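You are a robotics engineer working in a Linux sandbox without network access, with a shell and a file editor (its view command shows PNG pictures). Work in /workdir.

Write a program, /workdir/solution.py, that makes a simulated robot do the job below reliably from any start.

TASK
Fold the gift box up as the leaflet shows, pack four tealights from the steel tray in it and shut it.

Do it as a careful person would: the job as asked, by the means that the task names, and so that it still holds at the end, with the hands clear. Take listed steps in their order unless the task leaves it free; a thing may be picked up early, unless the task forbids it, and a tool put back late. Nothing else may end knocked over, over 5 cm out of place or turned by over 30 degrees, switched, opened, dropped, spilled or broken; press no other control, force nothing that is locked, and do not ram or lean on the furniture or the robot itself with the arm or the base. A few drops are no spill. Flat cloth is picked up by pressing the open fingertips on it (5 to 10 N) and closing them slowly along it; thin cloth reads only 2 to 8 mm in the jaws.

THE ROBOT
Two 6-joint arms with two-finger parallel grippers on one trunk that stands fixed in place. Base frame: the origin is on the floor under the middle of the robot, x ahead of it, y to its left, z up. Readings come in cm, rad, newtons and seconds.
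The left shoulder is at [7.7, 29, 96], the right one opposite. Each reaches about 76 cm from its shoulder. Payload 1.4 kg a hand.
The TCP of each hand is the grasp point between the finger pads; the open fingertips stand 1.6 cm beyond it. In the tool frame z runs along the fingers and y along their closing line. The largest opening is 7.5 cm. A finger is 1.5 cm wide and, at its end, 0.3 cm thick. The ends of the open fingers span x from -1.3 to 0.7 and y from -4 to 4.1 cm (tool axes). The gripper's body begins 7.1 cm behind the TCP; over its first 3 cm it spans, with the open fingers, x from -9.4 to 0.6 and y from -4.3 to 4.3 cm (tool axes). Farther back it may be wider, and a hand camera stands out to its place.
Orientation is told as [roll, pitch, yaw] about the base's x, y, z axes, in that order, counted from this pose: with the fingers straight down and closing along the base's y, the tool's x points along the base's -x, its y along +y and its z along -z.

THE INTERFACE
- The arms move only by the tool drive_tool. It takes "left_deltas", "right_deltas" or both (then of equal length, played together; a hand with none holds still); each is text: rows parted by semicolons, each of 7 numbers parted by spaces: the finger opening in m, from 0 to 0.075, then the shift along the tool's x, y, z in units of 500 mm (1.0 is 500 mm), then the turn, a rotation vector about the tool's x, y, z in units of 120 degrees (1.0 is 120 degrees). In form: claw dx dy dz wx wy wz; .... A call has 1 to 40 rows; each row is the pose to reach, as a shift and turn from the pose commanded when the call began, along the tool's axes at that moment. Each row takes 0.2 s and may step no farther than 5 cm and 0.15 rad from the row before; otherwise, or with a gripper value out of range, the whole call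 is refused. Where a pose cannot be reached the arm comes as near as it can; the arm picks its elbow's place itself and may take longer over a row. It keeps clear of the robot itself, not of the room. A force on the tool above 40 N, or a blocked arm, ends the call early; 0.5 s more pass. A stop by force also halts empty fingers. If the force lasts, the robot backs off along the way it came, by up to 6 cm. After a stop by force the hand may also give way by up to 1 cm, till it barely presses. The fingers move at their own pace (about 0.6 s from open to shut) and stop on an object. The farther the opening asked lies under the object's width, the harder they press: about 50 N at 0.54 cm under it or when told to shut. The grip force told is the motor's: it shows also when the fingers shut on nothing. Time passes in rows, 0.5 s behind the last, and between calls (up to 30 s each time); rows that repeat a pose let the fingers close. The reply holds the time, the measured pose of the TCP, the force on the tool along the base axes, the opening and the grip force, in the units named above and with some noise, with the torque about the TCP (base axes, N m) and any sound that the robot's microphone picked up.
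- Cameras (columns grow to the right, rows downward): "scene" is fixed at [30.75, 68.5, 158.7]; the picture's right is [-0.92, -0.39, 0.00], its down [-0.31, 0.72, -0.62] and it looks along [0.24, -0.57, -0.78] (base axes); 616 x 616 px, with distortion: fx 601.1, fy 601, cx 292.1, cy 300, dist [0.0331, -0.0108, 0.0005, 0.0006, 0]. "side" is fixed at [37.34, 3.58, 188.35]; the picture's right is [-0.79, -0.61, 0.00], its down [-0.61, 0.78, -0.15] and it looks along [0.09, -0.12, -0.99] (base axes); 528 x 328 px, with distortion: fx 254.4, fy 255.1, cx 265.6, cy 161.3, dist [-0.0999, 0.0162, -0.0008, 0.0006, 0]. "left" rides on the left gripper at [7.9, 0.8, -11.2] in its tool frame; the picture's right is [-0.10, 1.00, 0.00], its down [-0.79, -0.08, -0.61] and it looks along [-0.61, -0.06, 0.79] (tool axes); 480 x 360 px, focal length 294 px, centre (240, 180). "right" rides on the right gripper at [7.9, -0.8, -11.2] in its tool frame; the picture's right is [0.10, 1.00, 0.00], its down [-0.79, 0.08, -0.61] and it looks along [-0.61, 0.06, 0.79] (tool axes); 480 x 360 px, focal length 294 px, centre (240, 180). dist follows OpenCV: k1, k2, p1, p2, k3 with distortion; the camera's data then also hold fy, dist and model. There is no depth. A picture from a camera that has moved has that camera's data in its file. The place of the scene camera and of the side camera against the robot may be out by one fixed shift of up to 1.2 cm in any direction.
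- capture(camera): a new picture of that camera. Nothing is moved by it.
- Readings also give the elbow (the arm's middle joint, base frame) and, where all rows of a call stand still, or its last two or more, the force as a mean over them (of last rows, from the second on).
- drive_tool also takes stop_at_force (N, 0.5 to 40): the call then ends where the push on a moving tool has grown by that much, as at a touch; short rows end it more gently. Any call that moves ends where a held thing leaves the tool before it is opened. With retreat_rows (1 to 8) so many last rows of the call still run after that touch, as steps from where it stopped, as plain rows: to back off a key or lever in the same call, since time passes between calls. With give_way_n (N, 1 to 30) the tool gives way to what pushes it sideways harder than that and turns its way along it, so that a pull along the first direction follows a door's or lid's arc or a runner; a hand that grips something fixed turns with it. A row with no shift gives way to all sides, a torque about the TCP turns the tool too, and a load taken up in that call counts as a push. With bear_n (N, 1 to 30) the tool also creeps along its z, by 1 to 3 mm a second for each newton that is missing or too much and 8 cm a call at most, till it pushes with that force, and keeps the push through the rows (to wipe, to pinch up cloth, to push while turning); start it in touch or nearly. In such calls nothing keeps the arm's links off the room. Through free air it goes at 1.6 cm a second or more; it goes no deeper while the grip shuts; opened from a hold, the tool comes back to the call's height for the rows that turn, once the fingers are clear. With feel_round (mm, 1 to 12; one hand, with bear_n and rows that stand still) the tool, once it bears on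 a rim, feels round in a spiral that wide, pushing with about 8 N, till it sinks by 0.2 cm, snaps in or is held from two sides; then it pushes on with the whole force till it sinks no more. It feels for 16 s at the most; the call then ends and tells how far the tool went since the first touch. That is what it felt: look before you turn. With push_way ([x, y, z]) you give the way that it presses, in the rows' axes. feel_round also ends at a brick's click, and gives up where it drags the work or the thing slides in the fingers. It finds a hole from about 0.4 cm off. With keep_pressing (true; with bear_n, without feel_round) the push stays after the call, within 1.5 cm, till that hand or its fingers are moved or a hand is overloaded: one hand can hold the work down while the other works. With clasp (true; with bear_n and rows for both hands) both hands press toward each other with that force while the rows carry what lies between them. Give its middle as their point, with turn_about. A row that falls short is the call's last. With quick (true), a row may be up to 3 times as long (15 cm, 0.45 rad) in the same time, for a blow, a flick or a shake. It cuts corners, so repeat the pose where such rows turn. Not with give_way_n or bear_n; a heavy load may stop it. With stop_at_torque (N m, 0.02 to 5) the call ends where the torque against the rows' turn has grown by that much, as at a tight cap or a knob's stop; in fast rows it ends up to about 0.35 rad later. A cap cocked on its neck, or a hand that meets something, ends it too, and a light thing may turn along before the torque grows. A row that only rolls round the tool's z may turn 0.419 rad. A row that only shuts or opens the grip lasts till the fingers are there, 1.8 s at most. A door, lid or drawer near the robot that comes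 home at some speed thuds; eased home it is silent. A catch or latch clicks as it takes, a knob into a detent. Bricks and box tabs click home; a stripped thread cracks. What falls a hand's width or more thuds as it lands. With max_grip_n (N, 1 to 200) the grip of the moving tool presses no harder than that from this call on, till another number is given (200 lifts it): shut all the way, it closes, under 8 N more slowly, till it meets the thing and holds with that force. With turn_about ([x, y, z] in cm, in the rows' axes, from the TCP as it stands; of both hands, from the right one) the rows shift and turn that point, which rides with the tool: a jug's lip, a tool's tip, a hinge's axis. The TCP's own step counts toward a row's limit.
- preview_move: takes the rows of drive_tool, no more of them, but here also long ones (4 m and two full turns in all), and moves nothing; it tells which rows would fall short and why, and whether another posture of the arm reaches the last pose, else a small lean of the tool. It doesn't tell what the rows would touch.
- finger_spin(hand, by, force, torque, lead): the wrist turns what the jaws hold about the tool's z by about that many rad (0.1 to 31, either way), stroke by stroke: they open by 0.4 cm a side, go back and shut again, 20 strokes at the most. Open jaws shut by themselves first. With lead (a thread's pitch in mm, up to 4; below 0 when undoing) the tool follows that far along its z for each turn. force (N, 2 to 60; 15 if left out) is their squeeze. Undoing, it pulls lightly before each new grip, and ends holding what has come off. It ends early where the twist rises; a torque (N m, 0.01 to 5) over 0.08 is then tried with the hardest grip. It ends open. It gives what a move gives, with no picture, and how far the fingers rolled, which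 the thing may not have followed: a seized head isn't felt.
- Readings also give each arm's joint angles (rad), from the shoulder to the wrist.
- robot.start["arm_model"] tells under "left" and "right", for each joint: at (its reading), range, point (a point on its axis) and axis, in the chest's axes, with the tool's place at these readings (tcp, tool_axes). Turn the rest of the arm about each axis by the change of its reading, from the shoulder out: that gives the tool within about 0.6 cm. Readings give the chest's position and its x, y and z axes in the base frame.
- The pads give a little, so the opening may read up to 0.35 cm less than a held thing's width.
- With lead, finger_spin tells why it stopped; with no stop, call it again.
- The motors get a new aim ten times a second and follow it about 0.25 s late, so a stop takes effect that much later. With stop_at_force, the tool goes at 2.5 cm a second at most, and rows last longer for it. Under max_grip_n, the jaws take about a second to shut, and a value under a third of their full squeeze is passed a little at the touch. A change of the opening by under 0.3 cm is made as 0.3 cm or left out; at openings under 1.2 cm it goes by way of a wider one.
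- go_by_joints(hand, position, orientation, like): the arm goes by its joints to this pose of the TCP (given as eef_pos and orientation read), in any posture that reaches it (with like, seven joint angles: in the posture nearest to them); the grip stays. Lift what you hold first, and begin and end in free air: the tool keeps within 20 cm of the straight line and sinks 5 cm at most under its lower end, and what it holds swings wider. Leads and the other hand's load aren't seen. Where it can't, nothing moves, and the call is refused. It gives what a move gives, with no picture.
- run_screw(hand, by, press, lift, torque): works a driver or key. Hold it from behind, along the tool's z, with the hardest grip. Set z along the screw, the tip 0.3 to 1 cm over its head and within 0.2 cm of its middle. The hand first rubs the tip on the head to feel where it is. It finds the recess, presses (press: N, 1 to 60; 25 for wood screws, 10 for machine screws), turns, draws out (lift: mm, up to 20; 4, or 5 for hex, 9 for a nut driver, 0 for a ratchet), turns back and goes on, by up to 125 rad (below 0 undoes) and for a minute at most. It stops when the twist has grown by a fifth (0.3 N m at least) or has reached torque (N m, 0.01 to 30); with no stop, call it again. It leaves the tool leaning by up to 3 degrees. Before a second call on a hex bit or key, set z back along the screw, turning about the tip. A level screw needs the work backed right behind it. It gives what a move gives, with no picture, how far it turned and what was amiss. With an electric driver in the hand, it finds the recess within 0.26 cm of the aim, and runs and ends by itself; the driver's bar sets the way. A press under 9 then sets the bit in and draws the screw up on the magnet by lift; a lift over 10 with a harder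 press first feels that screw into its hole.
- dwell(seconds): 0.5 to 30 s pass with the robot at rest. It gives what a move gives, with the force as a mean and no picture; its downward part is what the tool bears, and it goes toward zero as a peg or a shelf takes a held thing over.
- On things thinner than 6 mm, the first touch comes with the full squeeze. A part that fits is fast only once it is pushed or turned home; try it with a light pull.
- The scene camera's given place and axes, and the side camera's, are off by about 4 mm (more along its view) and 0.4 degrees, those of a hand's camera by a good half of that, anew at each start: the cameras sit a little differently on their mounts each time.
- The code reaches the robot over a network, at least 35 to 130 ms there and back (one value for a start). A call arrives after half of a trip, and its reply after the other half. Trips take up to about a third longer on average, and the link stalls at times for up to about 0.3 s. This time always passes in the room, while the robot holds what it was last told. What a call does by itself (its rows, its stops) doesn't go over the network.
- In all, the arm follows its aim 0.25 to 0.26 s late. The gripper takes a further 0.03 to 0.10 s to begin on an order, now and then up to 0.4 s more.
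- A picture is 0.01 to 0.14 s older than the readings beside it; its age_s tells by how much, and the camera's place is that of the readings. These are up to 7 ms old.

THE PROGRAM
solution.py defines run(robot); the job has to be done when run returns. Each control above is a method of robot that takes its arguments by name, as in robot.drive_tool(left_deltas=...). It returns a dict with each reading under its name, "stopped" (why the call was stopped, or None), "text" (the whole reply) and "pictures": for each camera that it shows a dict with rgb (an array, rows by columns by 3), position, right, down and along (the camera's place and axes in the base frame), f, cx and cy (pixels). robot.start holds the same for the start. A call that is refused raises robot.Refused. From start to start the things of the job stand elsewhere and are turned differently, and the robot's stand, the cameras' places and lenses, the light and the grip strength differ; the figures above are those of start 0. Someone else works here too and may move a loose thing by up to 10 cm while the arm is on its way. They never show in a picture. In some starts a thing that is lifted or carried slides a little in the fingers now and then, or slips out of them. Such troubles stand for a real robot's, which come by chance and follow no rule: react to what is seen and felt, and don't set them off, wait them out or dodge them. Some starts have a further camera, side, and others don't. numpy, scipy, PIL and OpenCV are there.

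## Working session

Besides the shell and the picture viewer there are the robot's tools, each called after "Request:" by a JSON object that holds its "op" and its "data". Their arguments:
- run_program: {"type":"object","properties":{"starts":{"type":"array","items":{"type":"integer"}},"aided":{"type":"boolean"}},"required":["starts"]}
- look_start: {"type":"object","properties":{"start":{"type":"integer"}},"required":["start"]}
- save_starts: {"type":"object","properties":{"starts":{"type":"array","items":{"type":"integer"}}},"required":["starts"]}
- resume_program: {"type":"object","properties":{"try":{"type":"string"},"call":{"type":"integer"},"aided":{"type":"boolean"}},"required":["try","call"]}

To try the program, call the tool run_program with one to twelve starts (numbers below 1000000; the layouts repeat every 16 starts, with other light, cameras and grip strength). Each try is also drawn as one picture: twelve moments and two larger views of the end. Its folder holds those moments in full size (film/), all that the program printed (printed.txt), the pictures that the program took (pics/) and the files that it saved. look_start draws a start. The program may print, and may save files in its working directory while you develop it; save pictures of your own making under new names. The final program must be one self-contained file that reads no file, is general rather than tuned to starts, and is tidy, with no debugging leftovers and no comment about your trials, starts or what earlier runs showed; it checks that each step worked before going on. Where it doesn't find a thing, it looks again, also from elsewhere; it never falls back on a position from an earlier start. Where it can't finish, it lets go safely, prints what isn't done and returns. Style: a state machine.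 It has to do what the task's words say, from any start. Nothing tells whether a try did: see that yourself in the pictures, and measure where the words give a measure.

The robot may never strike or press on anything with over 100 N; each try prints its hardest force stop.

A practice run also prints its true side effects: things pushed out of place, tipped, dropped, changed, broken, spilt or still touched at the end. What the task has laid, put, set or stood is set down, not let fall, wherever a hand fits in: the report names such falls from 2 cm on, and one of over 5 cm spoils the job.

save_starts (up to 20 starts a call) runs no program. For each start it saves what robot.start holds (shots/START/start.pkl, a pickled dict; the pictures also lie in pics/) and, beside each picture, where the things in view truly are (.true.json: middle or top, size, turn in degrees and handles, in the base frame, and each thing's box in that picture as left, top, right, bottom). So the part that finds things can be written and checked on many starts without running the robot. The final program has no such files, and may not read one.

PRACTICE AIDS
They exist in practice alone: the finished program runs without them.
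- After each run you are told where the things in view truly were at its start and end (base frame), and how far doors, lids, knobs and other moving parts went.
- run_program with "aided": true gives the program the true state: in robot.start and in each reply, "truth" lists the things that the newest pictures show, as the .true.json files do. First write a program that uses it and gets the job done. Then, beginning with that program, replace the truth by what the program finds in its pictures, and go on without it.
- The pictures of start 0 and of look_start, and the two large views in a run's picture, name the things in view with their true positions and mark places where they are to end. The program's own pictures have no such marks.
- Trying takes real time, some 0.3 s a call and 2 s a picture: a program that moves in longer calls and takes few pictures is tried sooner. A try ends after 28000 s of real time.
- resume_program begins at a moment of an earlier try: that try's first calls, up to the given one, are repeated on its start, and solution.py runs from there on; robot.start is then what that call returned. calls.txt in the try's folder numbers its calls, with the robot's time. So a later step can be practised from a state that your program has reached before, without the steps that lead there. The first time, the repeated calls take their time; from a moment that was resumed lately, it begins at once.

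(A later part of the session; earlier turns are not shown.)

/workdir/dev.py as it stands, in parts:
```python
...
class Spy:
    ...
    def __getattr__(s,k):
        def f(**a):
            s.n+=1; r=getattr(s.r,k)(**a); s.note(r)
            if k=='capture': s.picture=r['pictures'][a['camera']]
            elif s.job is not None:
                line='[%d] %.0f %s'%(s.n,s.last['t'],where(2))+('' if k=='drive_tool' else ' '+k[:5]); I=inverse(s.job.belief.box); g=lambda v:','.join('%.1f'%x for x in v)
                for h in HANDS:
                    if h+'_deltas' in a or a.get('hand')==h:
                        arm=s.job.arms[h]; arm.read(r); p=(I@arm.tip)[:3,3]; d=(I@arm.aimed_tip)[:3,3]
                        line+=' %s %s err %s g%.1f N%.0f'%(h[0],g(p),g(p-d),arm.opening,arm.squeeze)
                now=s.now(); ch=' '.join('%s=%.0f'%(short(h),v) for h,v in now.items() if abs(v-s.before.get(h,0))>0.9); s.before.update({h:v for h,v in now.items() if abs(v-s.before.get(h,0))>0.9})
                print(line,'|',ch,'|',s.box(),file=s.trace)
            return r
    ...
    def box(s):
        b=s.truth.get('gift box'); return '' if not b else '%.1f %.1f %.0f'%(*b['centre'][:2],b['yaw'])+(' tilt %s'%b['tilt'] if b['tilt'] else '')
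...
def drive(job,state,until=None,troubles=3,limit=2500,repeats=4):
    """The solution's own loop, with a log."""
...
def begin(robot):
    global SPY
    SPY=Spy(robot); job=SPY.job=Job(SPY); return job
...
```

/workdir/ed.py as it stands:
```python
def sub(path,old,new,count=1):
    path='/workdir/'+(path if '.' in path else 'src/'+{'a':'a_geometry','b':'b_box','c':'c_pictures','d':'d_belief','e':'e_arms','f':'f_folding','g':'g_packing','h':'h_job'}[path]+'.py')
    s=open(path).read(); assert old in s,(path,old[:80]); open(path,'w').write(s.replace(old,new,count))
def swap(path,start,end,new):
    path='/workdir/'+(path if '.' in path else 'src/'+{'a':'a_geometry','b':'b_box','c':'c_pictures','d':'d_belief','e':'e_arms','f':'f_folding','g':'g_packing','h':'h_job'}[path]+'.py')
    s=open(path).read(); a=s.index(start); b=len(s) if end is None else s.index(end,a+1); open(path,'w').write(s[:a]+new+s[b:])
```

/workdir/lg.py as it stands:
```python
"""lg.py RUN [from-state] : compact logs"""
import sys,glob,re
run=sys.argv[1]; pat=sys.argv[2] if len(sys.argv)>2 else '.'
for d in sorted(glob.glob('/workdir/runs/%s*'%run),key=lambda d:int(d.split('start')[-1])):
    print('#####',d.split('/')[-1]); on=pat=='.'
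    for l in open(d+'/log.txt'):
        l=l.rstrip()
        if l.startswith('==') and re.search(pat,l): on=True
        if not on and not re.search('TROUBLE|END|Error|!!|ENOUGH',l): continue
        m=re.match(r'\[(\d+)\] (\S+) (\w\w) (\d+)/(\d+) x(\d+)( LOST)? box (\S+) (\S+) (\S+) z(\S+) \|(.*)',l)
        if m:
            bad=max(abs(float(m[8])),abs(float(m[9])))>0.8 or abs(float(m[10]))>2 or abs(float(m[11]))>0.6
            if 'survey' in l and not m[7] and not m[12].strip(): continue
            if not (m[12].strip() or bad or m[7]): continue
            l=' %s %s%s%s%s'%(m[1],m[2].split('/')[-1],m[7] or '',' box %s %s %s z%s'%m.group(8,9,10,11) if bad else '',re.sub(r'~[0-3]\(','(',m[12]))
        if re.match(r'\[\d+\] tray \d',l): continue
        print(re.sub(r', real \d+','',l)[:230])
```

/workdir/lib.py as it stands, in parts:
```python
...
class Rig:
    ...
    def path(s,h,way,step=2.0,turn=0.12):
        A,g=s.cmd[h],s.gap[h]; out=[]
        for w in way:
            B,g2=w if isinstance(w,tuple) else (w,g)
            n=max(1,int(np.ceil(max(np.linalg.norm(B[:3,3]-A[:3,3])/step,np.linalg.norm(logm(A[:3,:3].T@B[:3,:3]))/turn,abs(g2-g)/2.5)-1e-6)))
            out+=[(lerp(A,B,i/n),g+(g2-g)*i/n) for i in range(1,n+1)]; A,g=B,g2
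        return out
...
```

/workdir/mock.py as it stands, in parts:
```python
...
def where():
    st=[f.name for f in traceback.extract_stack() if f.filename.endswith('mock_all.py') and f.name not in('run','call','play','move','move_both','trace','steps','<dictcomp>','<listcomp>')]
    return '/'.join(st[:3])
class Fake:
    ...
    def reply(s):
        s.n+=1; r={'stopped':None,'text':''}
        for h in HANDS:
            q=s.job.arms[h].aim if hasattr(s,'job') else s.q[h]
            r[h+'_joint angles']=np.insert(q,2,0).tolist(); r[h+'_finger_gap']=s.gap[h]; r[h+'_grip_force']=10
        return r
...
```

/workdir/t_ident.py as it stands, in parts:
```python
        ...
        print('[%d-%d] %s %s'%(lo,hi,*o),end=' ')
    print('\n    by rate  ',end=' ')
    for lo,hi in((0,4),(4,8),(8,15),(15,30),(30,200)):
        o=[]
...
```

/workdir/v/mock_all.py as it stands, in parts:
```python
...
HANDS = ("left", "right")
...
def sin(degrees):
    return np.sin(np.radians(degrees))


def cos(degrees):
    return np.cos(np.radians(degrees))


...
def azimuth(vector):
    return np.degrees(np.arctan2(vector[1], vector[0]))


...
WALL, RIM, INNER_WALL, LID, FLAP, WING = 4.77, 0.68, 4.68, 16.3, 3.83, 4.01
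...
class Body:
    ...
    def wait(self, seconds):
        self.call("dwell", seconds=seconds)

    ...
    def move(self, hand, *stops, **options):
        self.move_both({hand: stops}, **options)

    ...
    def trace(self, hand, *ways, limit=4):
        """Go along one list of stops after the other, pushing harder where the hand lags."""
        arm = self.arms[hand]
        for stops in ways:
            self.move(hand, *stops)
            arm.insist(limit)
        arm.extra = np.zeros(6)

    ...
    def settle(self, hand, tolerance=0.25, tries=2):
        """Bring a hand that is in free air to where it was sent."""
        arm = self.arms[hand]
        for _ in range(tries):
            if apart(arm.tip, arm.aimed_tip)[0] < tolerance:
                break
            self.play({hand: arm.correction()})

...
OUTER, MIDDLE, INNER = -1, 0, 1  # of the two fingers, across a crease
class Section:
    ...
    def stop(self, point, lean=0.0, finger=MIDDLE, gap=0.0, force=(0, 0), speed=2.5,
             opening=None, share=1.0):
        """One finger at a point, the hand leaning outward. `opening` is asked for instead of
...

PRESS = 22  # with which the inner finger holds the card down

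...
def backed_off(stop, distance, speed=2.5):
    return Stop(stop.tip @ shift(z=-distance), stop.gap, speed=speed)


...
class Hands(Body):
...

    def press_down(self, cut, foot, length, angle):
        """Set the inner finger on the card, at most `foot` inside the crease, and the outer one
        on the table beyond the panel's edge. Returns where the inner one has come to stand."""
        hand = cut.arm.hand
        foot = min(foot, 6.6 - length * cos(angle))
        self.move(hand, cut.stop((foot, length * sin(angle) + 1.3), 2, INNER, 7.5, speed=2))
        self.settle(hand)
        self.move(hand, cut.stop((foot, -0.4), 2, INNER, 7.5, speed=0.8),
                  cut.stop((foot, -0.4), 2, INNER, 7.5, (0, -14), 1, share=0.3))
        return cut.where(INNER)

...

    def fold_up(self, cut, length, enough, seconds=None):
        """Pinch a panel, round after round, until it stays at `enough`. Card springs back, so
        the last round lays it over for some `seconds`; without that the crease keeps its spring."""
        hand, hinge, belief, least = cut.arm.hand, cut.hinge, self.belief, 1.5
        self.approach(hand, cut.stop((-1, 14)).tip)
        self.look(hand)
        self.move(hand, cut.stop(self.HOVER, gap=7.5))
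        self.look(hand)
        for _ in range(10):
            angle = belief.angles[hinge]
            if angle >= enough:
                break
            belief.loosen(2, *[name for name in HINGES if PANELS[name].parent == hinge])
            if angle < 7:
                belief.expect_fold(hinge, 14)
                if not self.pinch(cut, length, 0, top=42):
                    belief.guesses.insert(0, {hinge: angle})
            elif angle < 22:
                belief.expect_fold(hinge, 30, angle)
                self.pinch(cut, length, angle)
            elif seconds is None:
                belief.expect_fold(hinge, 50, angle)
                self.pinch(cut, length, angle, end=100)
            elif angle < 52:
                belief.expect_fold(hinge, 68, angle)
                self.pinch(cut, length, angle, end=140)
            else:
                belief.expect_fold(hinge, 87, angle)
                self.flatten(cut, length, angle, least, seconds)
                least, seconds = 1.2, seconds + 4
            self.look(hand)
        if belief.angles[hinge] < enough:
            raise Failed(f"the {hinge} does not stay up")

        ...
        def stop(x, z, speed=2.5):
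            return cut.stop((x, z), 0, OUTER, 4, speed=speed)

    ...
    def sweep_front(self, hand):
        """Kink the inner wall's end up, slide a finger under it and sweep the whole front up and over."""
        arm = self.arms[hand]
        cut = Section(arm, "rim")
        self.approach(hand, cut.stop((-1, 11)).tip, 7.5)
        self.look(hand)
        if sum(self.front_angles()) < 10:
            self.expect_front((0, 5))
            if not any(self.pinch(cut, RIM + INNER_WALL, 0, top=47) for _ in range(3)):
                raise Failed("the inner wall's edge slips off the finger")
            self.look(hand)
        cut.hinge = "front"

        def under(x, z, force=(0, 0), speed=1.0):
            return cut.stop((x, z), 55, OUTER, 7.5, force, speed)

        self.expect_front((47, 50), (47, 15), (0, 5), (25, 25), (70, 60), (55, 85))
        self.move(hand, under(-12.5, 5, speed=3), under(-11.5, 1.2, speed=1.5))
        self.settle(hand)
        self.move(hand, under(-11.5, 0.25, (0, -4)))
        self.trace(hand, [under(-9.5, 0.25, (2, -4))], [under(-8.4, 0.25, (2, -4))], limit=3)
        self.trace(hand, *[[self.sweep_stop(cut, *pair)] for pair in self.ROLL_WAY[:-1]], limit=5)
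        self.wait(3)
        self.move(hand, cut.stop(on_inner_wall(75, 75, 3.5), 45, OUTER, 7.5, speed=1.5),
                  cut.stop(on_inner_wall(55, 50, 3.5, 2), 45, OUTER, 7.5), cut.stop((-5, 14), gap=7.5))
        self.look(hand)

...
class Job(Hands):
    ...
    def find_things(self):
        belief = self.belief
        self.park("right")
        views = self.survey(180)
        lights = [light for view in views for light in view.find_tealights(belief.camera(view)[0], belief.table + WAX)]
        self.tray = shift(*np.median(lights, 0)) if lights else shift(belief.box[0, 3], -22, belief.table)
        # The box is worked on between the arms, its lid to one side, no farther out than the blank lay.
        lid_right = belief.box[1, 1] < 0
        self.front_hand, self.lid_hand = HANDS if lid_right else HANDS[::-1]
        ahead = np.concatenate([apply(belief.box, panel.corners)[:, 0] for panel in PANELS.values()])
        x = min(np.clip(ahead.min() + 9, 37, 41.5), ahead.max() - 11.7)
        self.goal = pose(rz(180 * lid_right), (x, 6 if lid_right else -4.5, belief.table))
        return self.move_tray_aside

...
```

```bash
cd /workdir && python lg.py 071 | sed 's/ box [-0-9. ]*z[-0-9.]*//' | grep -vE '^ [0-9]+ \w+$'
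```

```text
##### 071_start0
== find_things (call 0, t 0)
 5 <genexpr> LOST
== move_tray_aside (call 7, t 3)
== move_tray_aside (call 22, t 24)
== raise_first_side (call 26, t 27)
 47 fold_up s+=9(9)
 56 fold_up s+=21(21)
 66 fold_up s+=28(27)
 77 fold_up s+=63(62)
== raise_far_side (call 77, t 119)
 100 fold_up s-=13(14)
 107 fold_up s-=21(21)
 116 fold_up s-=28(27)
 127 fold_up s-=41(39)
 143 fold_up s-=65(64)
 150 fold_up s-=80(80)
TROUBLE Failed the box has left its place in raise_far_side/raise_side/fold_up
== raise_far_side (call 164, t 266)
== raise_near_side (call 164, t 266)
 174 carry s+=59(60)
 186 fold_up s+=25~8(83)*
 193 fold_up s+=82(83)
== fold_front_ears (call 193, t 313)
 214 fold_ear fe+=80(83)
 230 fold_ear fe-=84~5(80)
== raise_front_wall (call 230, t 363)
 233 sweep_front s-=72(56?) fe-=79(80)
 241 sweep_front rim=5~6(0) in=5~6(9) s+=78(79) s-=76(56?)
 257 sweep_front fr=59(54) rim=15~6(21) in=13~6(14)
== raise_front_wall (call 257, t 404)
== roll_front_wall (call 257, t 404)
 280 tuck_front fr=55(54) rim=90~7(26)* in=91~7(32)* fe+=85(83) s-=83(82?)
== roll_front_wall (call 280, t 431)
 283 tuck_front rim=90~6(26)* in=91~6(32)* s+=75~6(83)*
 299 tuck_front fr=40(54)* rim=89~6(10)* in=90~6(26)*
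== roll_front_wall (call 299, t 452)
 302 tuck_front fr=39(54)* rim=90~6(10)* in=90~6(26)* s+=73~4(80)* s-=81(73)*
   [312] roll_front_wall/tuck_front !! ['stopped in row 2 (left hand): the held thing left the tool']
 318 tuck_front fr=27~4(54)* rim=88~6(9)* in=89~6(24)* s+=72~5(79)*
== roll_front_wall (call 318, t 473)
 321 tuck_front LOST fr=27~4(54)* rim=88~6(9)* in=89~6(24)* s+=72~5(79)*
TROUBLE Lost the box is not where it was in roll_front_wall/tuck_front/look
ENOUGH in roll_front_wall
END roll_front_wall call 321 t 476 real 676 bk=-0 fr=54 in=24 be-=-0 fe-=80 w-=0 s-=73 lid=0 fl=0 be+=-2 fe+=83 w+=0 s+=79 rim=9 | 40.5 6.1 179
##### 071_start2
== find_things (call 0, t 0)
== move_tray_aside (call 7, t 3)
== move_tray_aside (call 24, t 24)
== raise_first_side (call 28, t 27)
 47 fold_up s+=7(9)
 56 fold_up s+=20(19)
 65 fold_up s+=26(28)
 75 fold_up s+=57(56)
== raise_far_side (call 75, t 114)
 97 fold_up s+=85(83)
== raise_near_side (call 97, t 148)
 111 fold_up be+=-4(-6)
   [116] pinch/press_down !! ["right hand out of reach, approached as far as the arm can: row 7 (row 7: the arm would meet the robot's body; short by 0.3 cm and 0.0 rad)"]
   [117] fold_up/pinch !! ["right hand out of reach, approached as far as the arm can: row 1 (row 1: the arm would meet the robot's body; short by 3.3 cm and 0.035 rad)"]
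TROUBLE Stopped out of reach in raise_near_side/raise_side/fold_up
== raise_near_side (call 119, t 177)
 121 fold_up s-=6~4(0)*
   [127] fold_up/pinch !! ["right hand out of reach, approached as far as the arm can: row 1 (row 1: the arm would meet the robot's body; short by 0.3 cm and 0.035 rad)"]
   [128] fold_up/pinch !! ["right hand out of reach, approached as far as the arm can: row 1 (row 1: the arm would meet the robot's body; short by 2.8 cm and 0.087 rad)"]
TROUBLE Stopped out of reach in raise_near_side/raise_side/fold_up
== raise_near_side (call 130, t 189)
   [139] fold_up/pinch !! ["right hand out of reach, approached as far as the arm can: row 1 (row 1: the arm would meet the robot's body; short by 0.5 cm and 0.035 rad)"]
   [140] fold_up/pinch !! ["right hand out of reach, approached as far as the arm can: row 1 (row 1: the arm would meet the robot's body; short by 2.7 cm and 0.087 rad)"]
TROUBLE Stopped out of reach in raise_near_side/raise_side/fold_up
END raise_near_side call 140 t 198 real 267 bk=0 fr=0 in=-0 be-=1 fe-=0 w-=0 s-=0 lid=0 fl=0 be+=-6 fe+=-6 w+=0 s+=83 rim=-0 | 34.1 -4.4 -1
##### 071_start5
== find_things (call 0, t 0)
== move_tray_aside (call 7, t 3)
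== move_tray_aside (call 22, t 24)
== raise_first_side (call 25, t 26)
 38 fold_up s-=8(10)
 53 fold_up s-=19(21)
   [59] fold_up/pinch !! ['stopped in row 7 (left hand): the force on the tool passed its limit at 40 N (the readings are from after the stop)']
TROUBLE Stopped stopped in row 7 (left hand): the force on the tool passed its limit at 40 N (the readings are from after the stop); the commanded pose is now the measured one in raise_first_side/raise_side/fold_up
== raise_first_side (call 61, t 91)
   [72] fold_up/pinch !! ["left hand out of reach, approached as far as the arm can: row 1 (row 1: the arm would meet the robot's body; short by 0.4 cm and 0.0 rad)"]
   [73] pinch/release !! ["left hand out of reach, approached as far as the arm can: row 1 (row 1: the arm would meet the robot's body; short by 3.0 cm and 0.07 rad)"]
TROUBLE Stopped out of reach in raise_first_side/raise_side/fold_up
   [75] let_go/rise !! ["left hand out of reach, approached as far as the arm can: row 1 (row 1: the arm would meet the robot's body; short by 1.3 cm and 0.052 rad)"]
== raise_first_side (call 75, t 109)
 77 fold_up s-=29(30)
   [86] fold_up/pinch !! ["left hand out of reach, approached as far as the arm can: row 3 (row 3: the arm would meet the robot's body; short by 0.7 cm and 0.052 rad)"]
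   [87] fold_up/pinch !! ["left hand out of reach, approached as far as the arm can: row 1 (row 1: the arm would meet the robot's body; short by 3.7 cm and 0.105 rad)"]
TROUBLE Stopped out of reach in raise_first_side/raise_side/fold_up
END raise_first_side call 87 t 126 real 176 bk=0 fr=0 in=-0 be-=0 fe-=-0 w-=0 s-=65 lid=-0 fl=0 be+=0 fe+=0 w+=0 s+=0 rim=-0 | 24.4 34.9 -159
##### 071_start8
== find_things (call 0, t 0)
== move_tray_aside (call 7, t 3)
== move_tray_aside (call 22, t 23)
== raise_first_side (call 25, t 26)
 45 fold_up s+=12(12)
 54 fold_up s+=25(25)
 65 fold_up s+=36(34)
 81 fold_up s+=65(64)
== raise_far_side (call 81, t 124)
 104 fold_up s-=12(13)
   [110] fold_up/pinch !! ['stopped in row 9 (left hand): the force on the tool passed its limit at 40 N (the readings are from after the stop)']
TROUBLE Stopped stopped in row 9 (left hand): the force on the tool passed its limit at 40 N (the readings are from after the stop); the commanded pose is now the measured one in raise_far_side/raise_side/fold_up
== raise_far_side (call 112, t 174)
   [123] fold_up/pinch !! ['stopped in row 7 (left hand): the force on the tool passed its limit at 40 N (the readings are from after the stop)']
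TROUBLE Stopped stopped in row 7 (left hand): the force on the tool passed its limit at 40 N (the readings are from after the stop); the commanded pose is now the measured one in raise_far_side/raise_side/fold_up
== raise_far_side (call 125, t 191)
 127 fold_up s-=18(17)
 149 fold_up s-=27(28)
   [154] fold_up/pinch !! ['stopped in row 5 (left hand): the arm was blocked (hand on something outside)']
TROUBLE Stopped stopped in row 5 (left hand): the arm was blocked (hand on something outside); the commanded pose is now the measured one in raise_far_side/raise_side/fold_up
END raise_far_side call 154 t 238 real 321 bk=0 fr=0 in=-0 be-=0 fe-=0 w-=0 s-=44 lid=-0 fl=0 be+=0 fe+=-0 w+=0 s+=63 rim=-0 | 36.9 21.0 -178
```

```bash
cd /workdir && f() { sed -n "/^\[$2\]/,/^\[$3\]/p" runs/071_start$1/trace.txt | grep -vE 'settle|fold_up l|go_by' | cut -c1-120 | sed 's/press_down/pd/g; s/fold_up\///; s/^\[\([0-9]*\)\] [0-9]* /\1 /'; echo; }; f 0 95 142; f 8 98 110;  f 5 32 59
```

```text
96 pinch/pd l -10.3,0.2,0.1 err -0.2,0.2,0.6 g7.5 N0 |  | 40.9 22.3 180
97 pinch l -10.7,0.1,0.0 err -0.4,0.1,0.1 g4.8 N4 |  | 41.3 22.4 180
98 pinch l -9.9,0.3,1.1 err 0.4,0.3,-0.4 g4.4 N7 | s-=38 | 41.3 22.4 180
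99 pinch/release l -9.6,0.1,8.7 err -0.5,0.1,0.2 g7.3 N0 | s-=14 | 41.4 22.4 179
101 pinch/pd l -9.7,0.1,2.3 err 0.2,0.1,0.1 g7.3 N0 |  | 41.4 22.4 179
102 pinch/pd l -10.5,0.2,0.1 err -0.5,0.2,0.6 g7.5 N0 |  | 41.4 22.4 179
103 pinch l -9.8,0.3,0.0 err 0.0,0.3,-0.0 g5.6 N10 |  | 41.4 22.4 179
104 pinch l -9.6,0.5,0.7 err -0.0,0.5,-0.2 g5.0 N10 | s-=33 | 41.2 22.3 179
105 pinch l -9.0,0.4,1.1 err 0.0,0.4,-0.6 g4.3 N15 | s-=51 | 41.0 22.3 180
106 pinch/release l -9.4,-0.2,8.9 err -0.2,-0.2,0.4 g7.5 N0 | s-=21 | 40.7 22.2 180
108 pinch/pd l -9.7,0.2,3.2 err 0.0,0.2,0.3 g7.5 N0 |  | 40.7 22.2 180
110 pinch/pd l -9.8,0.2,0.0 err -0.1,0.2,0.6 g7.5 N0 |  | 40.7 22.2 180
111 pinch l -9.3,0.2,-0.0 err 0.1,0.2,-0.0 g6.2 N5 |  | 40.8 22.2 180
112 pinch l -9.2,0.3,0.7 err -0.1,0.3,-0.2 g5.2 N6 | s-=41 | 40.6 22.2 180
113 pinch l -8.7,0.4,1.1 err -0.2,0.4,-0.5 g4.2 N6 | s-=56 | 40.2 22.1 180
114 pinch l -8.6,0.4,1.1 err -0.2,0.4,-0.6 g4.2 N5 | s-=59 | 40.2 22.1 180
115 pinch/release l -10.4,0.1,8.7 err -1.3,0.1,0.2 g7.3 N0 | s-=27 | 39.7 22.0 -180
117 pinch/pd l -9.4,0.1,3.7 err 0.1,0.1,0.3 g7.3 N0 |  | 39.7 22.0 -180
120 pinch/pd l -9.4,0.0,-0.2 err 0.1,0.0,0.3 g7.3 N0 |  | 39.7 22.0 -180
121 pinch l -8.9,0.1,-0.2 err 0.2,0.1,-0.0 g6.0 N9 | s-=29 | 39.7 22.0 -180
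122 pinch l -8.7,0.1,0.5 err 0.2,0.1,-0.1 g5.3 N6 | s-=51 | 39.7 22.0 -180
123 pinch l -8.1,0.1,0.8 err 0.1,0.1,-0.4 g4.1 N2 | s-=70 | 39.2 21.9 -179
124 pinch l -7.9,0.2,0.9 err -0.7,0.2,-0.0 g3.7 N6 | s-=74 | 38.9 21.9 -179
125 pinch l -7.8,0.2,0.8 err -1.4,0.2,0.5 g3.6 N6 | s-=76 | 38.9 21.9 -179
126 pinch/release l -10.5,0.1,8.8 err -1.4,0.1,0.3 g7.3 N0 | s-=39 | 38.4 21.7 -179
128 pinch/pd l -8.8,-0.0,4.6 err 0.1,-0.0,0.3 g7.3 N0 |  | 38.4 21.7 -179
131 pinch/pd l -9.0,0.1,-0.2 err -0.1,0.1,0.3 g7.3 N0 |  | 38.4 21.7 -179
132 pinch l -7.8,0.2,-0.3 err 0.7,0.2,-0.1 g4.7 N4 | s-=59 | 38.5 21.7 -179
133 pinch/release l -8.9,-0.1,8.4 err 0.2,-0.1,-0.1 g7.5 N0 | s-=39 | 38.3 21.6 -179
135 pinch/pd l -8.8,-0.1,4.2 err 0.2,-0.1,-0.0 g7.5 N0 |  | 38.3 21.6 -179
136 pinch/pd l -9.0,0.1,-0.2 err -0.1,0.1,0.4 g7.5 N0 |  | 38.3 21.6 -179
137 pinch l -8.1,0.2,-0.3 err 0.5,0.2,-0.1 g5.3 N4 | s-=50 | 38.4 21.6 -179
138 pinch l -7.3,0.1,0.2 err 0.9,0.1,-0.3 g3.9 N2 | s-=80 | 38.4 21.6 -179
139 pinch l -6.6,0.0,0.4 err 0.9,0.0,-0.5 g2.9 N0 | s-=103 | 38.4 21.6 -179
140 pinch l -6.3,0.1,0.1 err 0.3,0.1,-0.5 g1.4 N3 | s-=118 | 38.1 21.6 -179
141 pinch l -6.2,0.0,-0.1 err -0.3,0.0,-0.3 g1.1 N1 | s-=119 | 38.0 21.6 -179
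142 pinch/release l -9.0,-0.2,8.7 err 0.2,-0.2,0.2 g7.5 N0 | s-=64 | 37.7 21.4 -179

100 pinch/pd l -10.1,0.2,-0.2 err -0.0,0.2,0.4 g7.5 N0 |  | 41.2 22.0 -180
101 pinch l -10.6,0.2,-0.2 err -0.5,0.2,0.1 g4.9 N4 |  | 41.5 22.1 -180
102 pinch l -9.8,0.2,1.0 err 0.4,0.2,-0.3 g4.4 N12 | s-=38 | 41.5 22.1 -180
103 pinch/release l -10.6,0.2,8.8 err -1.5,0.2,0.3 g7.3 N0 | s-=13 | 41.5 22.1 180
105 pinch/pd l -10.0,0.0,2.5 err -0.0,0.0,0.3 g7.3 N0 |  | 41.5 22.1 180
108 pinch/pd l -9.8,0.1,-0.2 err 0.2,0.1,0.3 g7.3 N0 |  | 41.5 22.1 180
109 pinch l -9.6,0.1,-0.2 err -0.1,0.1,-0.0 g6.6 N11 |  | 41.6 22.1 180
110 pinch l -9.8,0.3,0.7 err -0.4,0.3,0.1 g5.3 N2 | s-=27 | 41.1 22.0 -180

34 pinch/pd l -9.7,0.0,-0.3 err 0.4,0.0,0.2 g7.5 N0 |  | 29.9 38.0 -162
35 pinch l -10.0,-0.0,-0.5 err -0.4,-0.0,0.0 g5.7 N8 |  | 30.1 38.1 -162
36 pinch l -8.1,-0.3,0.4 err 1.4,-0.3,-0.9 g3.4 N0 | s-=10 | 30.0 38.0 -162
37 pinch/release l -9.2,0.0,8.4 err -0.0,0.0,-0.1 g7.5 N0 |  | 30.1 38.1 -162
39 pinch/pd l -9.9,-0.1,1.7 err 0.1,-0.1,-0.1 g7.5 N0 |  | 30.1 38.1 -162
40 pinch/pd l -10.0,0.0,-0.3 err 0.0,0.0,0.2 g7.5 N0 |  | 30.1 38.1 -162
41 pinch l -9.7,0.1,-0.3 err -0.2,0.1,-0.1 g6.4 N9 |  | 30.1 38.1 -162
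42 pinch l -9.1,-0.0,0.5 err 0.3,-0.0,-0.1 g5.8 N7 | s-=31 | 30.0 38.0 -162
43 pinch l -7.9,-0.0,0.6 err 0.9,-0.0,-0.9 g4.2 N0 | s-=13 | 28.7 37.4 -161
44 pinch/release l -10.5,0.2,8.6 err -1.3,0.2,0.1 g7.5 N0 | s-=10 | 28.9 37.5 -161
46 pinch/pd l -9.8,-0.0,2.0 err 0.2,-0.0,-0.1 g7.5 N0 |  | 28.9 37.5 -161
47 pinch/pd l -9.8,-0.0,-0.4 err 0.1,-0.0,0.2 g7.5 N0 |  | 28.9 37.5 -161
48 pinch l -9.5,-0.0,-0.4 err -0.0,-0.0,-0.0 g6.5 N10 |  | 28.9 37.5 -161
49 pinch l -8.9,-0.0,0.4 err 0.4,-0.0,-0.1 g6.0 N5 | s-=32 | 28.8 37.4 -161
50 pinch l -8.4,-0.3,0.9 err 0.3,-0.3,-0.4 g5.0 N6 | s-=48 | 28.5 37.2 -161
51 pinch l -8.3,-0.3,1.0 err 0.3,-0.3,-0.5 g4.4 N14 | s-=45 | 27.9 37.0 -161
52 pinch/release l -10.6,0.2,8.4 err -1.4,0.2,-0.1 g7.5 N0 | s-=21 | 27.9 36.9 -161
54 pinch/pd l -9.6,0.1,2.6 err 0.2,0.1,-0.2 g7.5 N0 |  | 27.9 36.9 -161
56 pinch/pd l -9.6,0.0,-0.4 err 0.2,0.0,0.2 g7.5 N0 |  | 27.9 36.9 -161
57 pinch l -9.2,0.0,-0.4 err 0.1,0.0,-0.1 g6.7 N5 |  | 27.9 36.9 -161
58 pinch l -8.7,0.1,0.4 err 0.3,0.1,-0.1 g5.4 N4 | s-=42 | 27.6 36.8 -161
59 pinch l -8.6,0.2,1.4 err -0.1,0.2,0.2 g4.2 N5 | s-=52 | 26.5 36.1 -160
```

```bash
cd /workdir && python - <<'E'
from ed import *
sub('f','PRESS = 22','PRESS = 17')
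swap('f','    def press_down(','    def fold_up(','''    def press_down(self, cut, foot, length, angle, lean):
        """Set the inner finger on the card, at most `foot` inside the crease, and the outer one
        beyond the panel's edge. Returns where the inner one has come to stand."""
        hand = cut.arm.hand
        foot = min(foot, 6.6 - length * cos(angle))
        self.move(hand, cut.stop((foot, length * sin(angle) + 1.3), lean, INNER, 7.5, speed=2))
        self.settle(hand)
        self.move(hand, cut.stop((foot, -0.4), lean, INNER, 7.5, speed=0.8),
                  cut.stop((foot, -0.4), lean, INNER, 7.5, (0, -10), 1, share=0.5))
        return cut.where(INNER)

    def release(self, cut, lean):
        """Open, so that the panel springs back, and draw the hand out."""
        arm, foot = cut.arm, cut.where(INNER)
        arm.gap = arm.opening
        free = cut.stop(foot + (0, 0.6), max(lean, -15), INNER, 7, speed=1)
        self.move(arm.hand, cut.stop(foot, lean, INNER, arm.gap, (0, -6), 1),
                  cut.stop(foot, lean, INNER, 7, (0, -4), 0.6), free, backed_off(free, 5),
                  cut.stop(self.HOVER, gap=7.5), max_grip_n=200)

    def nick(self, cut, length):
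        """Start a crease in a panel that lies flat. With the hand's weight on the outer finger,
        the inner one draws the panel's edge up to it; then the hand tilts and lifts that edge.
        Returns whether the edge stayed on the finger."""
        arm, push = cut.arm, (0, -PRESS - 3)
        foot = self.press_down(cut, 7, length, 0, 2)
        self.move(arm.hand, cut.stop(foot, 4.5, INNER, 7.5, push, 1, share=0.3),
                  *[cut.stop(foot, 4.5, INNER, 7.5, push, 1, length - 0.1, 0.3)] * 6, max_grip_n=11)
        foot, gap = cut.where(INNER), arm.opening
        self.move(arm.hand, *[cut.stop(foot, lean, INNER, gap + 0.01 * lean, (0, -PRESS), 0.6, length - 1)
                              for lean in (2, -4, -12, -20, -28, -36)])
        kept = arm.opening > length - 0.8
        self.release(cut, -36)
        return kept

    def pinch(self, cut, length, angle, end=None):
        """The inner finger holds the card down; the outer one takes the raised edge along as the
        hand tilts. Closing then folds the panel on, to `end`."""
        arm, push, lean = cut.arm, (0, -PRESS), np.interp(angle, (7, 20), (1, -1.5))
        foot = self.press_down(cut, 7 if end is None else 3.4, length, angle, lean)
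        inside, reach = foot[0], length * cos(angle)
        stops = [cut.stop(foot, lean, INNER, 7.5, push, 1)]
        if angle < 28:
            self.move(arm.hand, *stops, *[cut.stop(foot, lean, INNER, inside + reach, push, 1,
                                                   inside + reach - 1.2)] * 5, max_grip_n=8)
            foot, inside, stops = cut.where(INNER), arm.opening - reach, []
        way, overlap = [], length * sin(angle) - 0.2 + (inside + reach) * sin(lean)
        for fold in np.arange(angle, 120, 5):
            edge = np.array([inside + length * cos(fold), length * sin(fold) - 0.2])
            chord = np.linalg.norm(edge)
            tilt = azimuth(edge) - np.degrees(np.arcsin(overlap / chord))
            if tilt > (36 if end is None or end > 120 else 27):
                break
            way.append((tilt, np.sqrt(chord ** 2 - overlap ** 2) - 0.2 - 0.008 * tilt))
            if fold - tilt > 65:
                break
        tilt, gap = way[-1]
        if end is not None:
            least = max(1.4, inside * cos(tilt) + length * cos(end - tilt))
            way += [(tilt, g) for g in np.linspace(gap, min(gap, least), 6)[1:]]
        stops += [cut.stop(foot, -t, INNER, g, push, 0.6, g - 0.2) for t, g in way]
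        self.move(arm.hand, *stops, max_grip_n=9)
        self.release(cut, -tilt)

    def flatten(self, cut, length, angle, least, seconds):
        """Lay a standing panel over on the card, so that it springs back to about upright."""
        foot = self.press_down(cut, 4.8, length, angle, 0)
        start = foot[0] + length * cos(angle - 5)
        stops = [cut.stop(foot, -tilt, INNER, gap, (push, -PRESS - push / 2), 0.6) for tilt, gap, push in zip(
            (5, 19, 32, 34, 34), np.linspace(start, least, 5), (0, 0, 2, 6, 8))]
        self.move(cut.arm.hand, cut.stop(foot, 0, INNER, 7.5, (0, -PRESS), 1), *stops, max_grip_n=25)
        self.wait(seconds)
        self.release(cut, -34)

''')
sub('f','if not self.pinch(cut, length, 0, top=42):','if not self.nick(cut, length):')
sub('f','end=140)','end=135)')
sub('f','self.pinch(cut, RIM + INNER_WALL, 0, top=47)','self.nick(cut, RIM + INNER_WALL)')
sub('h','x = min(np.clip(ahead.min() + 9, 37, 41.5), ahead.max() - 11.7)','x = np.clip(min(ahead.min() + 9, ahead.max() - 10.5), 36.7, 41.5)')
sub('dev.py',"                for h in HANDS:\n                    if h+'_deltas'","                line=line.replace('press_down','pd').replace('fold_up/','')\n                for h in HANDS:\n                    if h+'_deltas'")
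sub('dev.py',"line+=' %s %s err %s g%.1f N%.0f'%(h[0],g(p),g(p-d),arm.opening,arm.squeeze)","line+=' %s %s err %s g%.1f N%.0f F%.0f'%(h[0],g(p),g(p-d),arm.opening,arm.squeeze,np.linalg.norm(r[h+'_force']))")
sub('dev.py',"print(line,'|',ch,'|',s.box(),file=s.trace)","b=s.box(); print(line,'|',ch,*(['|',b] if b!=s.before.get('box') else []),file=s.trace); s.before['box']=b")
E
cat > tr.sh <<'E'
#!/bin/bash
# tr.sh run_dir from to [grep -v pattern]
awk -v a=$2 -v b=$3 '{n=substr($1,2)+0; if(n>=a&&n<=b) print}' /workdir/runs/$1/trace.txt | grep -vE "${4:-settle|go_by}" | sed 's/^\[\([0-9]*\)\] [0-9]* /\1 /; s/ | *$//' | cut -c1-150
E
chmod +x tr.sh
cat > solution.py <<'E'
import sys; sys.path.insert(0,'/workdir')
import dev
def run(robot):
    job=dev.begin(robot); dev.drive(job,job.find_things,until='fold_front_ears',troubles=2)
E
sed -i "s/l=' %s %s%s%s%s'%(m\[1\],m\[2\].split('\/')\[-1\],m\[7\] or '',' box %s %s %s z%s'%m.group(8,9,10,11) if bad else ''/l=' %s %s%s%s%s'%(m[1],m[2].split('\/')[-1],m[7] or '',' box %s %s %s z%s'%m.group(8,9,10,11) if bad else ''/; s/bad=max(abs(float(m\[8\])),abs(float(m\[9\])))>0.8/bad=max(abs(float(m[8])),abs(float(m[9])))>3/" lg.py
python - <<'E'
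from ed import *
sub('lg.py',"        print(re.sub(r', real \\d+','',l)[:230])","""        l=re.sub(r', real \\d+','',l).replace(' hand out of reach, approached as far as the arm can','').replace(' (the readings are from after the stop)','').replace('; the commanded pose is now the measured one','')
        l=re.sub(r'== (\\w+) \\(call (\\d+), t \\d+\\)',r'==\\1 \\2:',l)[:200]
        if l.startswith('TROUBLE Stopped'): l='TROUBLE Stopped'
        print(('' if l.startswith(' ') and '!!' not in l else '\\n')+l.replace(' fold_up',''),end=';' if l.startswith(' ') else '')""")
sub('lg.py',"print('#####',d.split('/')[-1])","print('\\n#####',d.split('/')[-1],end='')")
E
python mock.py 2 | head -12
```

```text
   trouble the side+ does not stay up
   trouble the side+ does not stay up
   trouble the side+ does not stay up
   trouble the side+ does not stay up
   trouble the side+ does not stay up
   trouble the side+ does not stay up
   trouble the side+ does not stay up
   trouble the side+ does not stay up
   trouble the side+ does not stay up
   trouble the side+ does not stay up
   trouble the side+ does not stay up
Not done: raise first side and what follows (the side+ does not stay up).
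```

Request:
{"op": "run_program", "data": {"starts": [2,5,8], "aided": true}}

```text
start 2: the program ran to its end; ended at 184 s after 122 calls; force stops 1, the hardest at 40 N; side effects: gift tray was pushed out of place; picture: runs/072_start2/film.png
truly, at the start (base frame, cm): gift box middle [32.5, 18.7, 74.1], turned 6.0 degrees; tealight middle [30.2, -35.4, 75.4], turned 116.0 degrees; gift box inside top [32.5, 18.9, 74.3], turned 6.0 degrees; tealight middle [38.9, -37.6, 75.4], turned 76.0 degrees; tealight middle [40.9, -29.6, 75.4], turned 96.0 degrees; tealight middle [32.2, -27.4, 75.4], turned 136.0 degrees; steel tray middle [35.5, -32.5, 74.6], turned -104.0 degrees; gift box inner wall middle [34.3, 2.3, 74.1], turned to 0.0 degrees (shut 90.0, open 0.0); gift box left front ear middle [23.3, 6.4, 74.1], turned to -0.0 degrees (shut 90.0, open 0.0); gift box wall top middle [34.0, 5.0, 74.1], turned to -0.0 degrees (shut 90.0, open 0.0); gift box front wall middle [33.7, 7.7, 74.1], turned to -0.0 degrees (shut 90.0, open 0.0); gift box left side middle [22.0, 17.6, 74.1], turned to -0.0 degrees (shut 90.0, open 0.0); gift box right front ear middle [44.3, 8.7, 74.1], turned to -0.0 degrees (shut 90.0, open 0.0); gift box right side middle [43.0, 19.9, 74.1], turned to 0.0 degrees (shut 90.0, open 0.0); leaflet middle [61.3, 8.7, 87.3], turned -106.0 degrees; gift box left back ear middle [20.8, 28.5, 74.1], turned to 0.0 degrees (shut 90.0, open 0.0)
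truly, at the end (base frame, cm): gift box middle [20.0, 18.1, 74.2], turned -11.0 degrees; tealight middle [35.0, -43.1, 75.4], turned 129.0 degrees; gift box inside top [20.0, 18.3, 74.3], turned -11.0 degrees; tealight middle [44.0, -43.2, 75.4], turned 89.0 degrees; tealight middle [44.1, -35.1, 75.4], turned 109.0 degrees; tealight middle [35.1, -34.8, 75.4], turned 149.0 degrees; gift box right side middle [29.9, 16.2, 75.6], turned to 36.9 degrees (shut 90.0, open 0.0); gift box right front ear middle [27.9, 5.2, 75.6], turned to -0.0 degrees (shut 90.0, open 0.0); gift box right back ear middle [31.9, 27.1, 75.6], turned to 0.0 degrees (shut 90.0, open 0.0); gift box front wall middle [18.0, 7.2, 74.2], turned to 0.1 degrees (shut 90.0, open 0.0); gift box back wall middle [22.0, 29.0, 74.2], turned to -0.0 degrees (shut 90.0, open 0.0); gift box wall top middle [17.5, 4.5, 74.2], turned to -0.0 degrees (shut 90.0, open 0.0); gift box inner wall middle [17.0, 1.9, 74.2], turned to -0.0 degrees (shut 90.0, open 0.0); gift box left side middle [9.6, 20.0, 74.1], turned to -0.0 degrees (shut 90.0, open 0.0); gift box left front ear middle [7.6, 9.0, 74.2], turned to 0.1 degrees (shut 90.0, open 0.0); gift box left back ear middle [11.7, 30.9, 74.2], turned to 0.0 degrees (shut 90.0, open 0.0)
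truly, parts that move: gift box inner wall turns from 90 (shut) to 0 (open) degrees: 0 at the start, 0 to 0 on the way, -0 at the end; gift box left front ear turns from 90 (shut) to 0 (open) degrees: -0 at the start, -0.2 to 0.1 on the way, 0.1 at the end; gift box wall top turns from 90 (shut) to 0 (open) degrees: -0 at the start, -0.1 to -0 on the way, -0 at the end; gift box front wall turns from 90 (shut) to 0 (open) degrees: -0 at the start, -0 to 0.2 on the way, 0.1 at the end; gift box left side turns from 90 (shut) to 0 (open) degrees: -0 at the start, -0 to 0.1 on the way, -0 at the end; gift box right front ear turns from 90 (shut) to 0 (open) degrees: -0 at the start, -0 to -0 on the way, -0 at the end; gift box right side turns from 90 (shut) to 0 (open) degrees: 0 at the start, 0 to 72.1 on the way, 36.9 at the end; gift box left back ear turns from 90 (shut) to 0 (open) degrees: 0 at the start, 0 to 0.1 on the way, 0 at the end

start 5: the program ran to its end; ended at 160 s after 104 calls; force stops 2, the hardest at 40 N; side effects: gift tray was pushed out of place; gift is still touched; gift left side is still touched; picture: runs/072_start5/film.png
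truly, at the start (base frame, cm): gift box middle [29.9, 38.0, 74.1], turned -162.0 degrees; tealight middle [34.6, -19.3, 75.4], turned 21.0 degrees; gift box inside top [29.9, 37.8, 74.3], turned -162.0 degrees; tealight middle [42.3, -16.4, 75.4], turned 41.0 degrees; tealight middle [39.1, -8.0, 75.4], turned 81.0 degrees; tealight middle [31.4, -10.9, 75.4], turned 61.0 degrees; steel tray middle [36.9, -13.6, 74.6], turned -159.0 degrees; gift box lid flap middle [39.9, 7.9, 74.1], turned to 0.0 degrees (shut 90.0, open 0.0); gift box right lid wing middle [27.8, 14.2, 74.1], turned to 0.0 degrees (shut 90.0, open 0.0); gift box right back ear middle [23.4, 24.2, 74.1], turned to 0.0 degrees (shut 90.0, open 0.0); gift box back wall middle [33.4, 27.5, 74.1], turned to -0.0 degrees (shut 90.0, open 0.0); gift box lid middle [36.7, 17.5, 74.1], turned to 0.0 degrees (shut 90.0, open 0.0); gift box right side middle [19.9, 34.7, 74.1], turned to 0.0 degrees (shut 90.0, open 0.0); gift box left lid wing middle [45.9, 20.2, 74.1], turned to 0.0 degrees (shut 90.0, open 0.0); gift box left back ear middle [43.4, 30.9, 74.1], turned to 0.0 degrees (shut 90.0, open 0.0); gift box left side middle [39.9, 41.4, 74.1], turned to 0.0 degrees (shut 90.0, open 0.0)
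truly, at the end (base frame, cm): gift box middle [23.0, 33.9, 74.1], turned -158.0 degrees; tealight middle [36.1, -44.7, 75.4], turned -1.0 degrees; gift box inside top [23.1, 33.7, 74.3], turned -158.0 degrees; tealight middle [44.3, -45.0, 75.4], turned 19.0 degrees; tealight middle [44.5, -36.0, 75.4], turned 59.0 degrees; tealight middle [36.3, -35.7, 75.4], turned 38.0 degrees; gift box left side middle [31.7, 37.4, 76.2], turned to 58.8 degrees (shut 90.0, open 0.0); gift box left back ear middle [35.9, 27.2, 76.2], turned to 0.0 degrees (shut 90.0, open 0.0); gift box left front ear middle [27.5, 47.9, 76.2], turned to -0.0 degrees (shut 90.0, open 0.0); gift box front wall middle [18.9, 44.2, 74.2], turned to 0.1 degrees (shut 90.0, open 0.0); gift box back wall middle [27.2, 23.6, 74.2], turned to 0.1 degrees (shut 90.0, open 0.0); gift box wall top middle [17.8, 46.7, 74.2], turned to -0.0 degrees (shut 90.0, open 0.0); gift box inner wall middle [16.8, 49.2, 74.2], turned to -0.0 degrees (shut 90.0, open 0.0); gift box right side middle [13.2, 29.9, 74.2], turned to 0.1 degrees (shut 90.0, open 0.0); gift box left lid wing middle [40.1, 17.1, 74.2], turned to 0.0 degrees (shut 90.0, open 0.0); gift box right back ear middle [17.4, 19.7, 74.2], turned to 0.1 degrees (shut 90.0, open 0.0)
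truly, parts that move: gift box lid flap turns from 90 (shut) to 0 (open) degrees: 0 at the start, 0 to 0 on the way, 0 at the end; gift box right lid wing turns from 90 (shut) to 0 (open) degrees: 0 at the start, 0 to 0 on the way, 0 at the end; gift box right back ear turns from 90 (shut) to 0 (open) degrees: 0 at the start, 0 to 0.1 on the way, 0.1 at the end; gift box back wall turns from 90 (shut) to 0 (open) degrees: -0 at the start, -0 to 0.1 on the way, 0.1 at the end; gift box lid turns from 90 (shut) to 0 (open) degrees: 0 at the start, 0 to 0 on the way, -0 at the end; gift box right side turns from 90 (shut) to 0 (open) degrees: 0 at the start, 0 to 0.1 on the way, 0.1 at the end; gift box left lid wing turns from 90 (shut) to 0 (open) degrees: 0 at the start, 0 to 0 on the way, 0 at the end; gift box left back ear turns from 90 (shut) to 0 (open) degrees: 0 at the start, 0 to 0 on the way, 0 at the end

start 8: the program ran to its end; ended at 389 s after 230 calls; force stops 1, the hardest at 40 N; side effects: gift tray was pushed out of place; picture: runs/072_start8/film.png
truly, at the start (base frame, cm): gift box middle [49.7, 36.2, 74.1], turned -156.0 degrees; tealight middle [48.1, -16.2, 75.4], turned 110.0 degrees; gift box inside top [49.8, 36.0, 74.3], turned -156.0 degrees; tealight middle [42.8, -22.4, 75.4], turned 90.0 degrees; tealight middle [49.7, -28.2, 75.4], turned 50.0 degrees; tealight middle [55.0, -22.0, 75.4], turned 70.0 degrees; steel tray middle [48.9, -22.2, 74.6], turned -130.0 degrees; gift box right back ear middle [44.5, 21.8, 74.1], turned to 0.0 degrees (shut 90.0, open 0.0); gift box right lid wing middle [49.7, 12.2, 74.1], turned to 0.0 degrees (shut 90.0, open 0.0); gift box right side middle [40.0, 31.9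, 74.1], turned to -0.0 degrees (shut 90.0, open 0.0); gift box back wall middle [54.1, 26.0, 74.1], turned to -0.0 degrees (shut 90.0, open 0.0); gift box lid middle [58.4, 16.3, 74.1], turned to 0.0 degrees (shut 90.0, open 0.0); gift box right front ear middle [35.6, 42.2, 74.1], turned to -0.0 degrees (shut 90.0, open 0.0); gift box lid flap middle [62.4, 7.1, 74.1], turned to 0.0 degrees (shut 90.0, open 0.0)
truly, at the end (base frame, cm): gift box middle [35.8, 20.9, 74.2], turned -178.0 degrees; tealight middle [40.6, -35.7, 75.4], turned 149.0 degrees; gift box inside top [35.8, 20.7, 74.3], turned -178.0 degrees; tealight middle [40.3, -44.3, 75.4], turned 129.0 degrees; tealight middle [49.4, -44.4, 75.4], turned 89.0 degrees; tealight middle [49.5, -36.2, 75.4], turned 109.0 degrees; gift box left side middle [46.2, 21.3, 75.1], turned to 22.3 degrees (shut 90.0, open 0.0); gift box left front ear middle [45.8, 32.5, 75.1], turned to 0.0 degrees (shut 90.0, open 0.0); gift box left back ear middle [46.6, 10.3, 75.1], turned to 0.7 degrees (shut 90.0, open 0.0); gift box front wall middle [35.4, 32.0, 74.2], turned to 0.2 degrees (shut 90.0, open 0.0); gift box back wall middle [36.2, 9.8, 74.1], turned to -0.0 degrees (shut 90.0, open 0.0); gift box wall top middle [35.3, 34.7, 74.2], turned to -0.0 degrees (shut 90.0, open 0.0); gift box right side middle [26.4, 20.6, 76.2], turned to 56.9 degrees (shut 90.0, open 0.0); gift box inner wall middle [35.2, 37.4, 74.2], turned to 0.0 degrees (shut 90.0, open 0.0); gift box right front ear middle [25.9, 31.8, 76.2], turned to -0.1 degrees (shut 90.0, open 0.0); gift box right back ear middle [26.8, 9.6, 76.2], turned to 0.4 degrees (shut 90.0, open 0.0)
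truly, parts that move: gift box right back ear turns from 90 (shut) to 0 (open) degrees: 0 at the start, 0 to 0.5 on the way, 0.4 at the end; gift box right lid wing turns from 90 (shut) to 0 (open) degrees: 0 at the start, 0 to 0.1 on the way, 0.1 at the end; gift box right side turns from 90 (shut) to 0 (open) degrees: -0 at the start, -0 to 115.4 on the way, 56.9 at the end; gift box back wall turns from 90 (shut) to 0 (open) degrees: -0 at the start, -0.2 to 0.6 on the way, -0 at the end; gift box lid turns from 90 (shut) to 0 (open) degrees: 0 at the start, 0 to 0.2 on the way, 0.2 at the end; gift box right front ear turns from 90 (shut) to 0 (open) degrees: -0 at the start, -0.1 to 0.1 on the way, -0.1 at the end; gift box lid flap turns from 90 (shut) to 0 (open) degrees: 0 at the start, 0 to 0 on the way, 0 at the end; gift box front wall turns from 90 (shut) to 0 (open) degrees: -0 at the start, -0 to 0.3 on the way, 0.2 at the end
```

```bash
cd /workdir && python lg.py 072
```

```text
##### 072_start2
==find_things 0:
==move_tray_aside 7:
==move_tray_aside 24:
==raise_first_side 28: 48 s+=7(10); 54 s+=21(23); 62 s+=29(28); 76 s+=34(33); 83 s+=39(37);
   [94]/pinch !! ['stopped in row 16 (left hand): the force on the tool passed its limit at 40 N'];
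TROUBLE Stopped
==raise_first_side 96:
   [105]/pinch !! ["left: row 14 (row 14: the arm would meet the robot's body; short by 0.5 cm and 0.017 rad)"];
   [106] pinch/release !! ["left: row 1 (row 1: the arm would meet the robot's body; short by 4.4 cm and 0.087 rad)"];
TROUBLE Stopped
   [108] let_go/rise !! ["left: row 1 (row 1: the arm would meet the robot's body; short by 1.1 cm and 0.035 rad)"];
==raise_first_side 108:
   [116]/pinch !! ["left: row 11 (row 11: the arm would meet the robot's body; short by 0.3 cm and 0.017 rad)"];
   [117] pinch/release !! ["left: row 1 (row 1: the arm would meet the robot's body; short by 2.2 cm and 0.017 rad)"]; 118 s+=57(62);
==raise_far_side 118: 122 carry LOST s+=57(37)*;
TROUBLE Lost the box is not where it was in raise_far_side/work_at/carry
END raise_far_side call 122 t 184 real 283 bk=-0 fr=0 in=-0 be-=0 fe-=0 w-=0 s-=-0 lid=0 fl=0 be+=0 fe+=-0 w+=0 s+=37 rim=-0 | 20.0 18.1 -11
##### 072_start5
==find_things 0:
==move_tray_aside 7:
==move_tray_aside 24:
==raise_first_side 27: 38 s-=7(10); 44 s-=12(10); 63 s-=23(24); 70 s-=31(29);
   [81] pinch/press_down !! ['stopped in row 8 (left hand): the force on the tool passed its limit at 40 N'];
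TROUBLE Stopped
==raise_first_side 83:
   [92]/pinch !! ['stopped in row 14 (left hand): the force on the tool passed its limit at 40 N'];
TROUBLE Stopped
==raise_first_side 94:
   [103]/pinch !! ["left: row 14 (row 14: the arm would meet the robot's body; short by 0.4 cm and 0.035 rad)"];
   [104] pinch/release !! ["left: row 1 (row 1: the arm would meet the robot's body; short by 3.0 cm and 0.087 rad)"];
TROUBLE Stopped
END raise_first_side call 104 t 160 real 240 bk=0 fr=0 in=-0 be-=0 fe-=-0 w-=0 s-=59 lid=-0 fl=0 be+=0 fe+=-0 w+=0 s+=0 rim=-0 | 23.0 33.9 -158
##### 072_start8
==find_things 0:
==move_tray_aside 7:
==move_tray_aside 24:
==raise_first_side 27: 79 s+=10(13); 87 s+=19(18); 94 s+=23(23); 108 s+=35(32);
TROUBLE Failed the side+ does not stay up in raise_first_side/raise_side/fold_up
==raise_first_side 110:
   [124]/pinch !! ['stopped in row 10 (left hand): the force on the tool passed its limit at 40 N'];
TROUBLE Stopped
==raise_first_side 126: 136 s+=60(58);
==raise_far_side 136: 159 s-=15(15); 222 s-=20(22);
TROUBLE Failed the box has left its place in raise_far_side/raise_side/fold_up
END raise_far_side call 230 t 389 real 573 bk=-0 fr=0 in=0 be-=1 fe-=0 w-=0 s-=22 lid=0 fl=0 be+=0 fe+=-0 w+=0 s+=57 rim=-0 | 35.8 20.9 -178
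```

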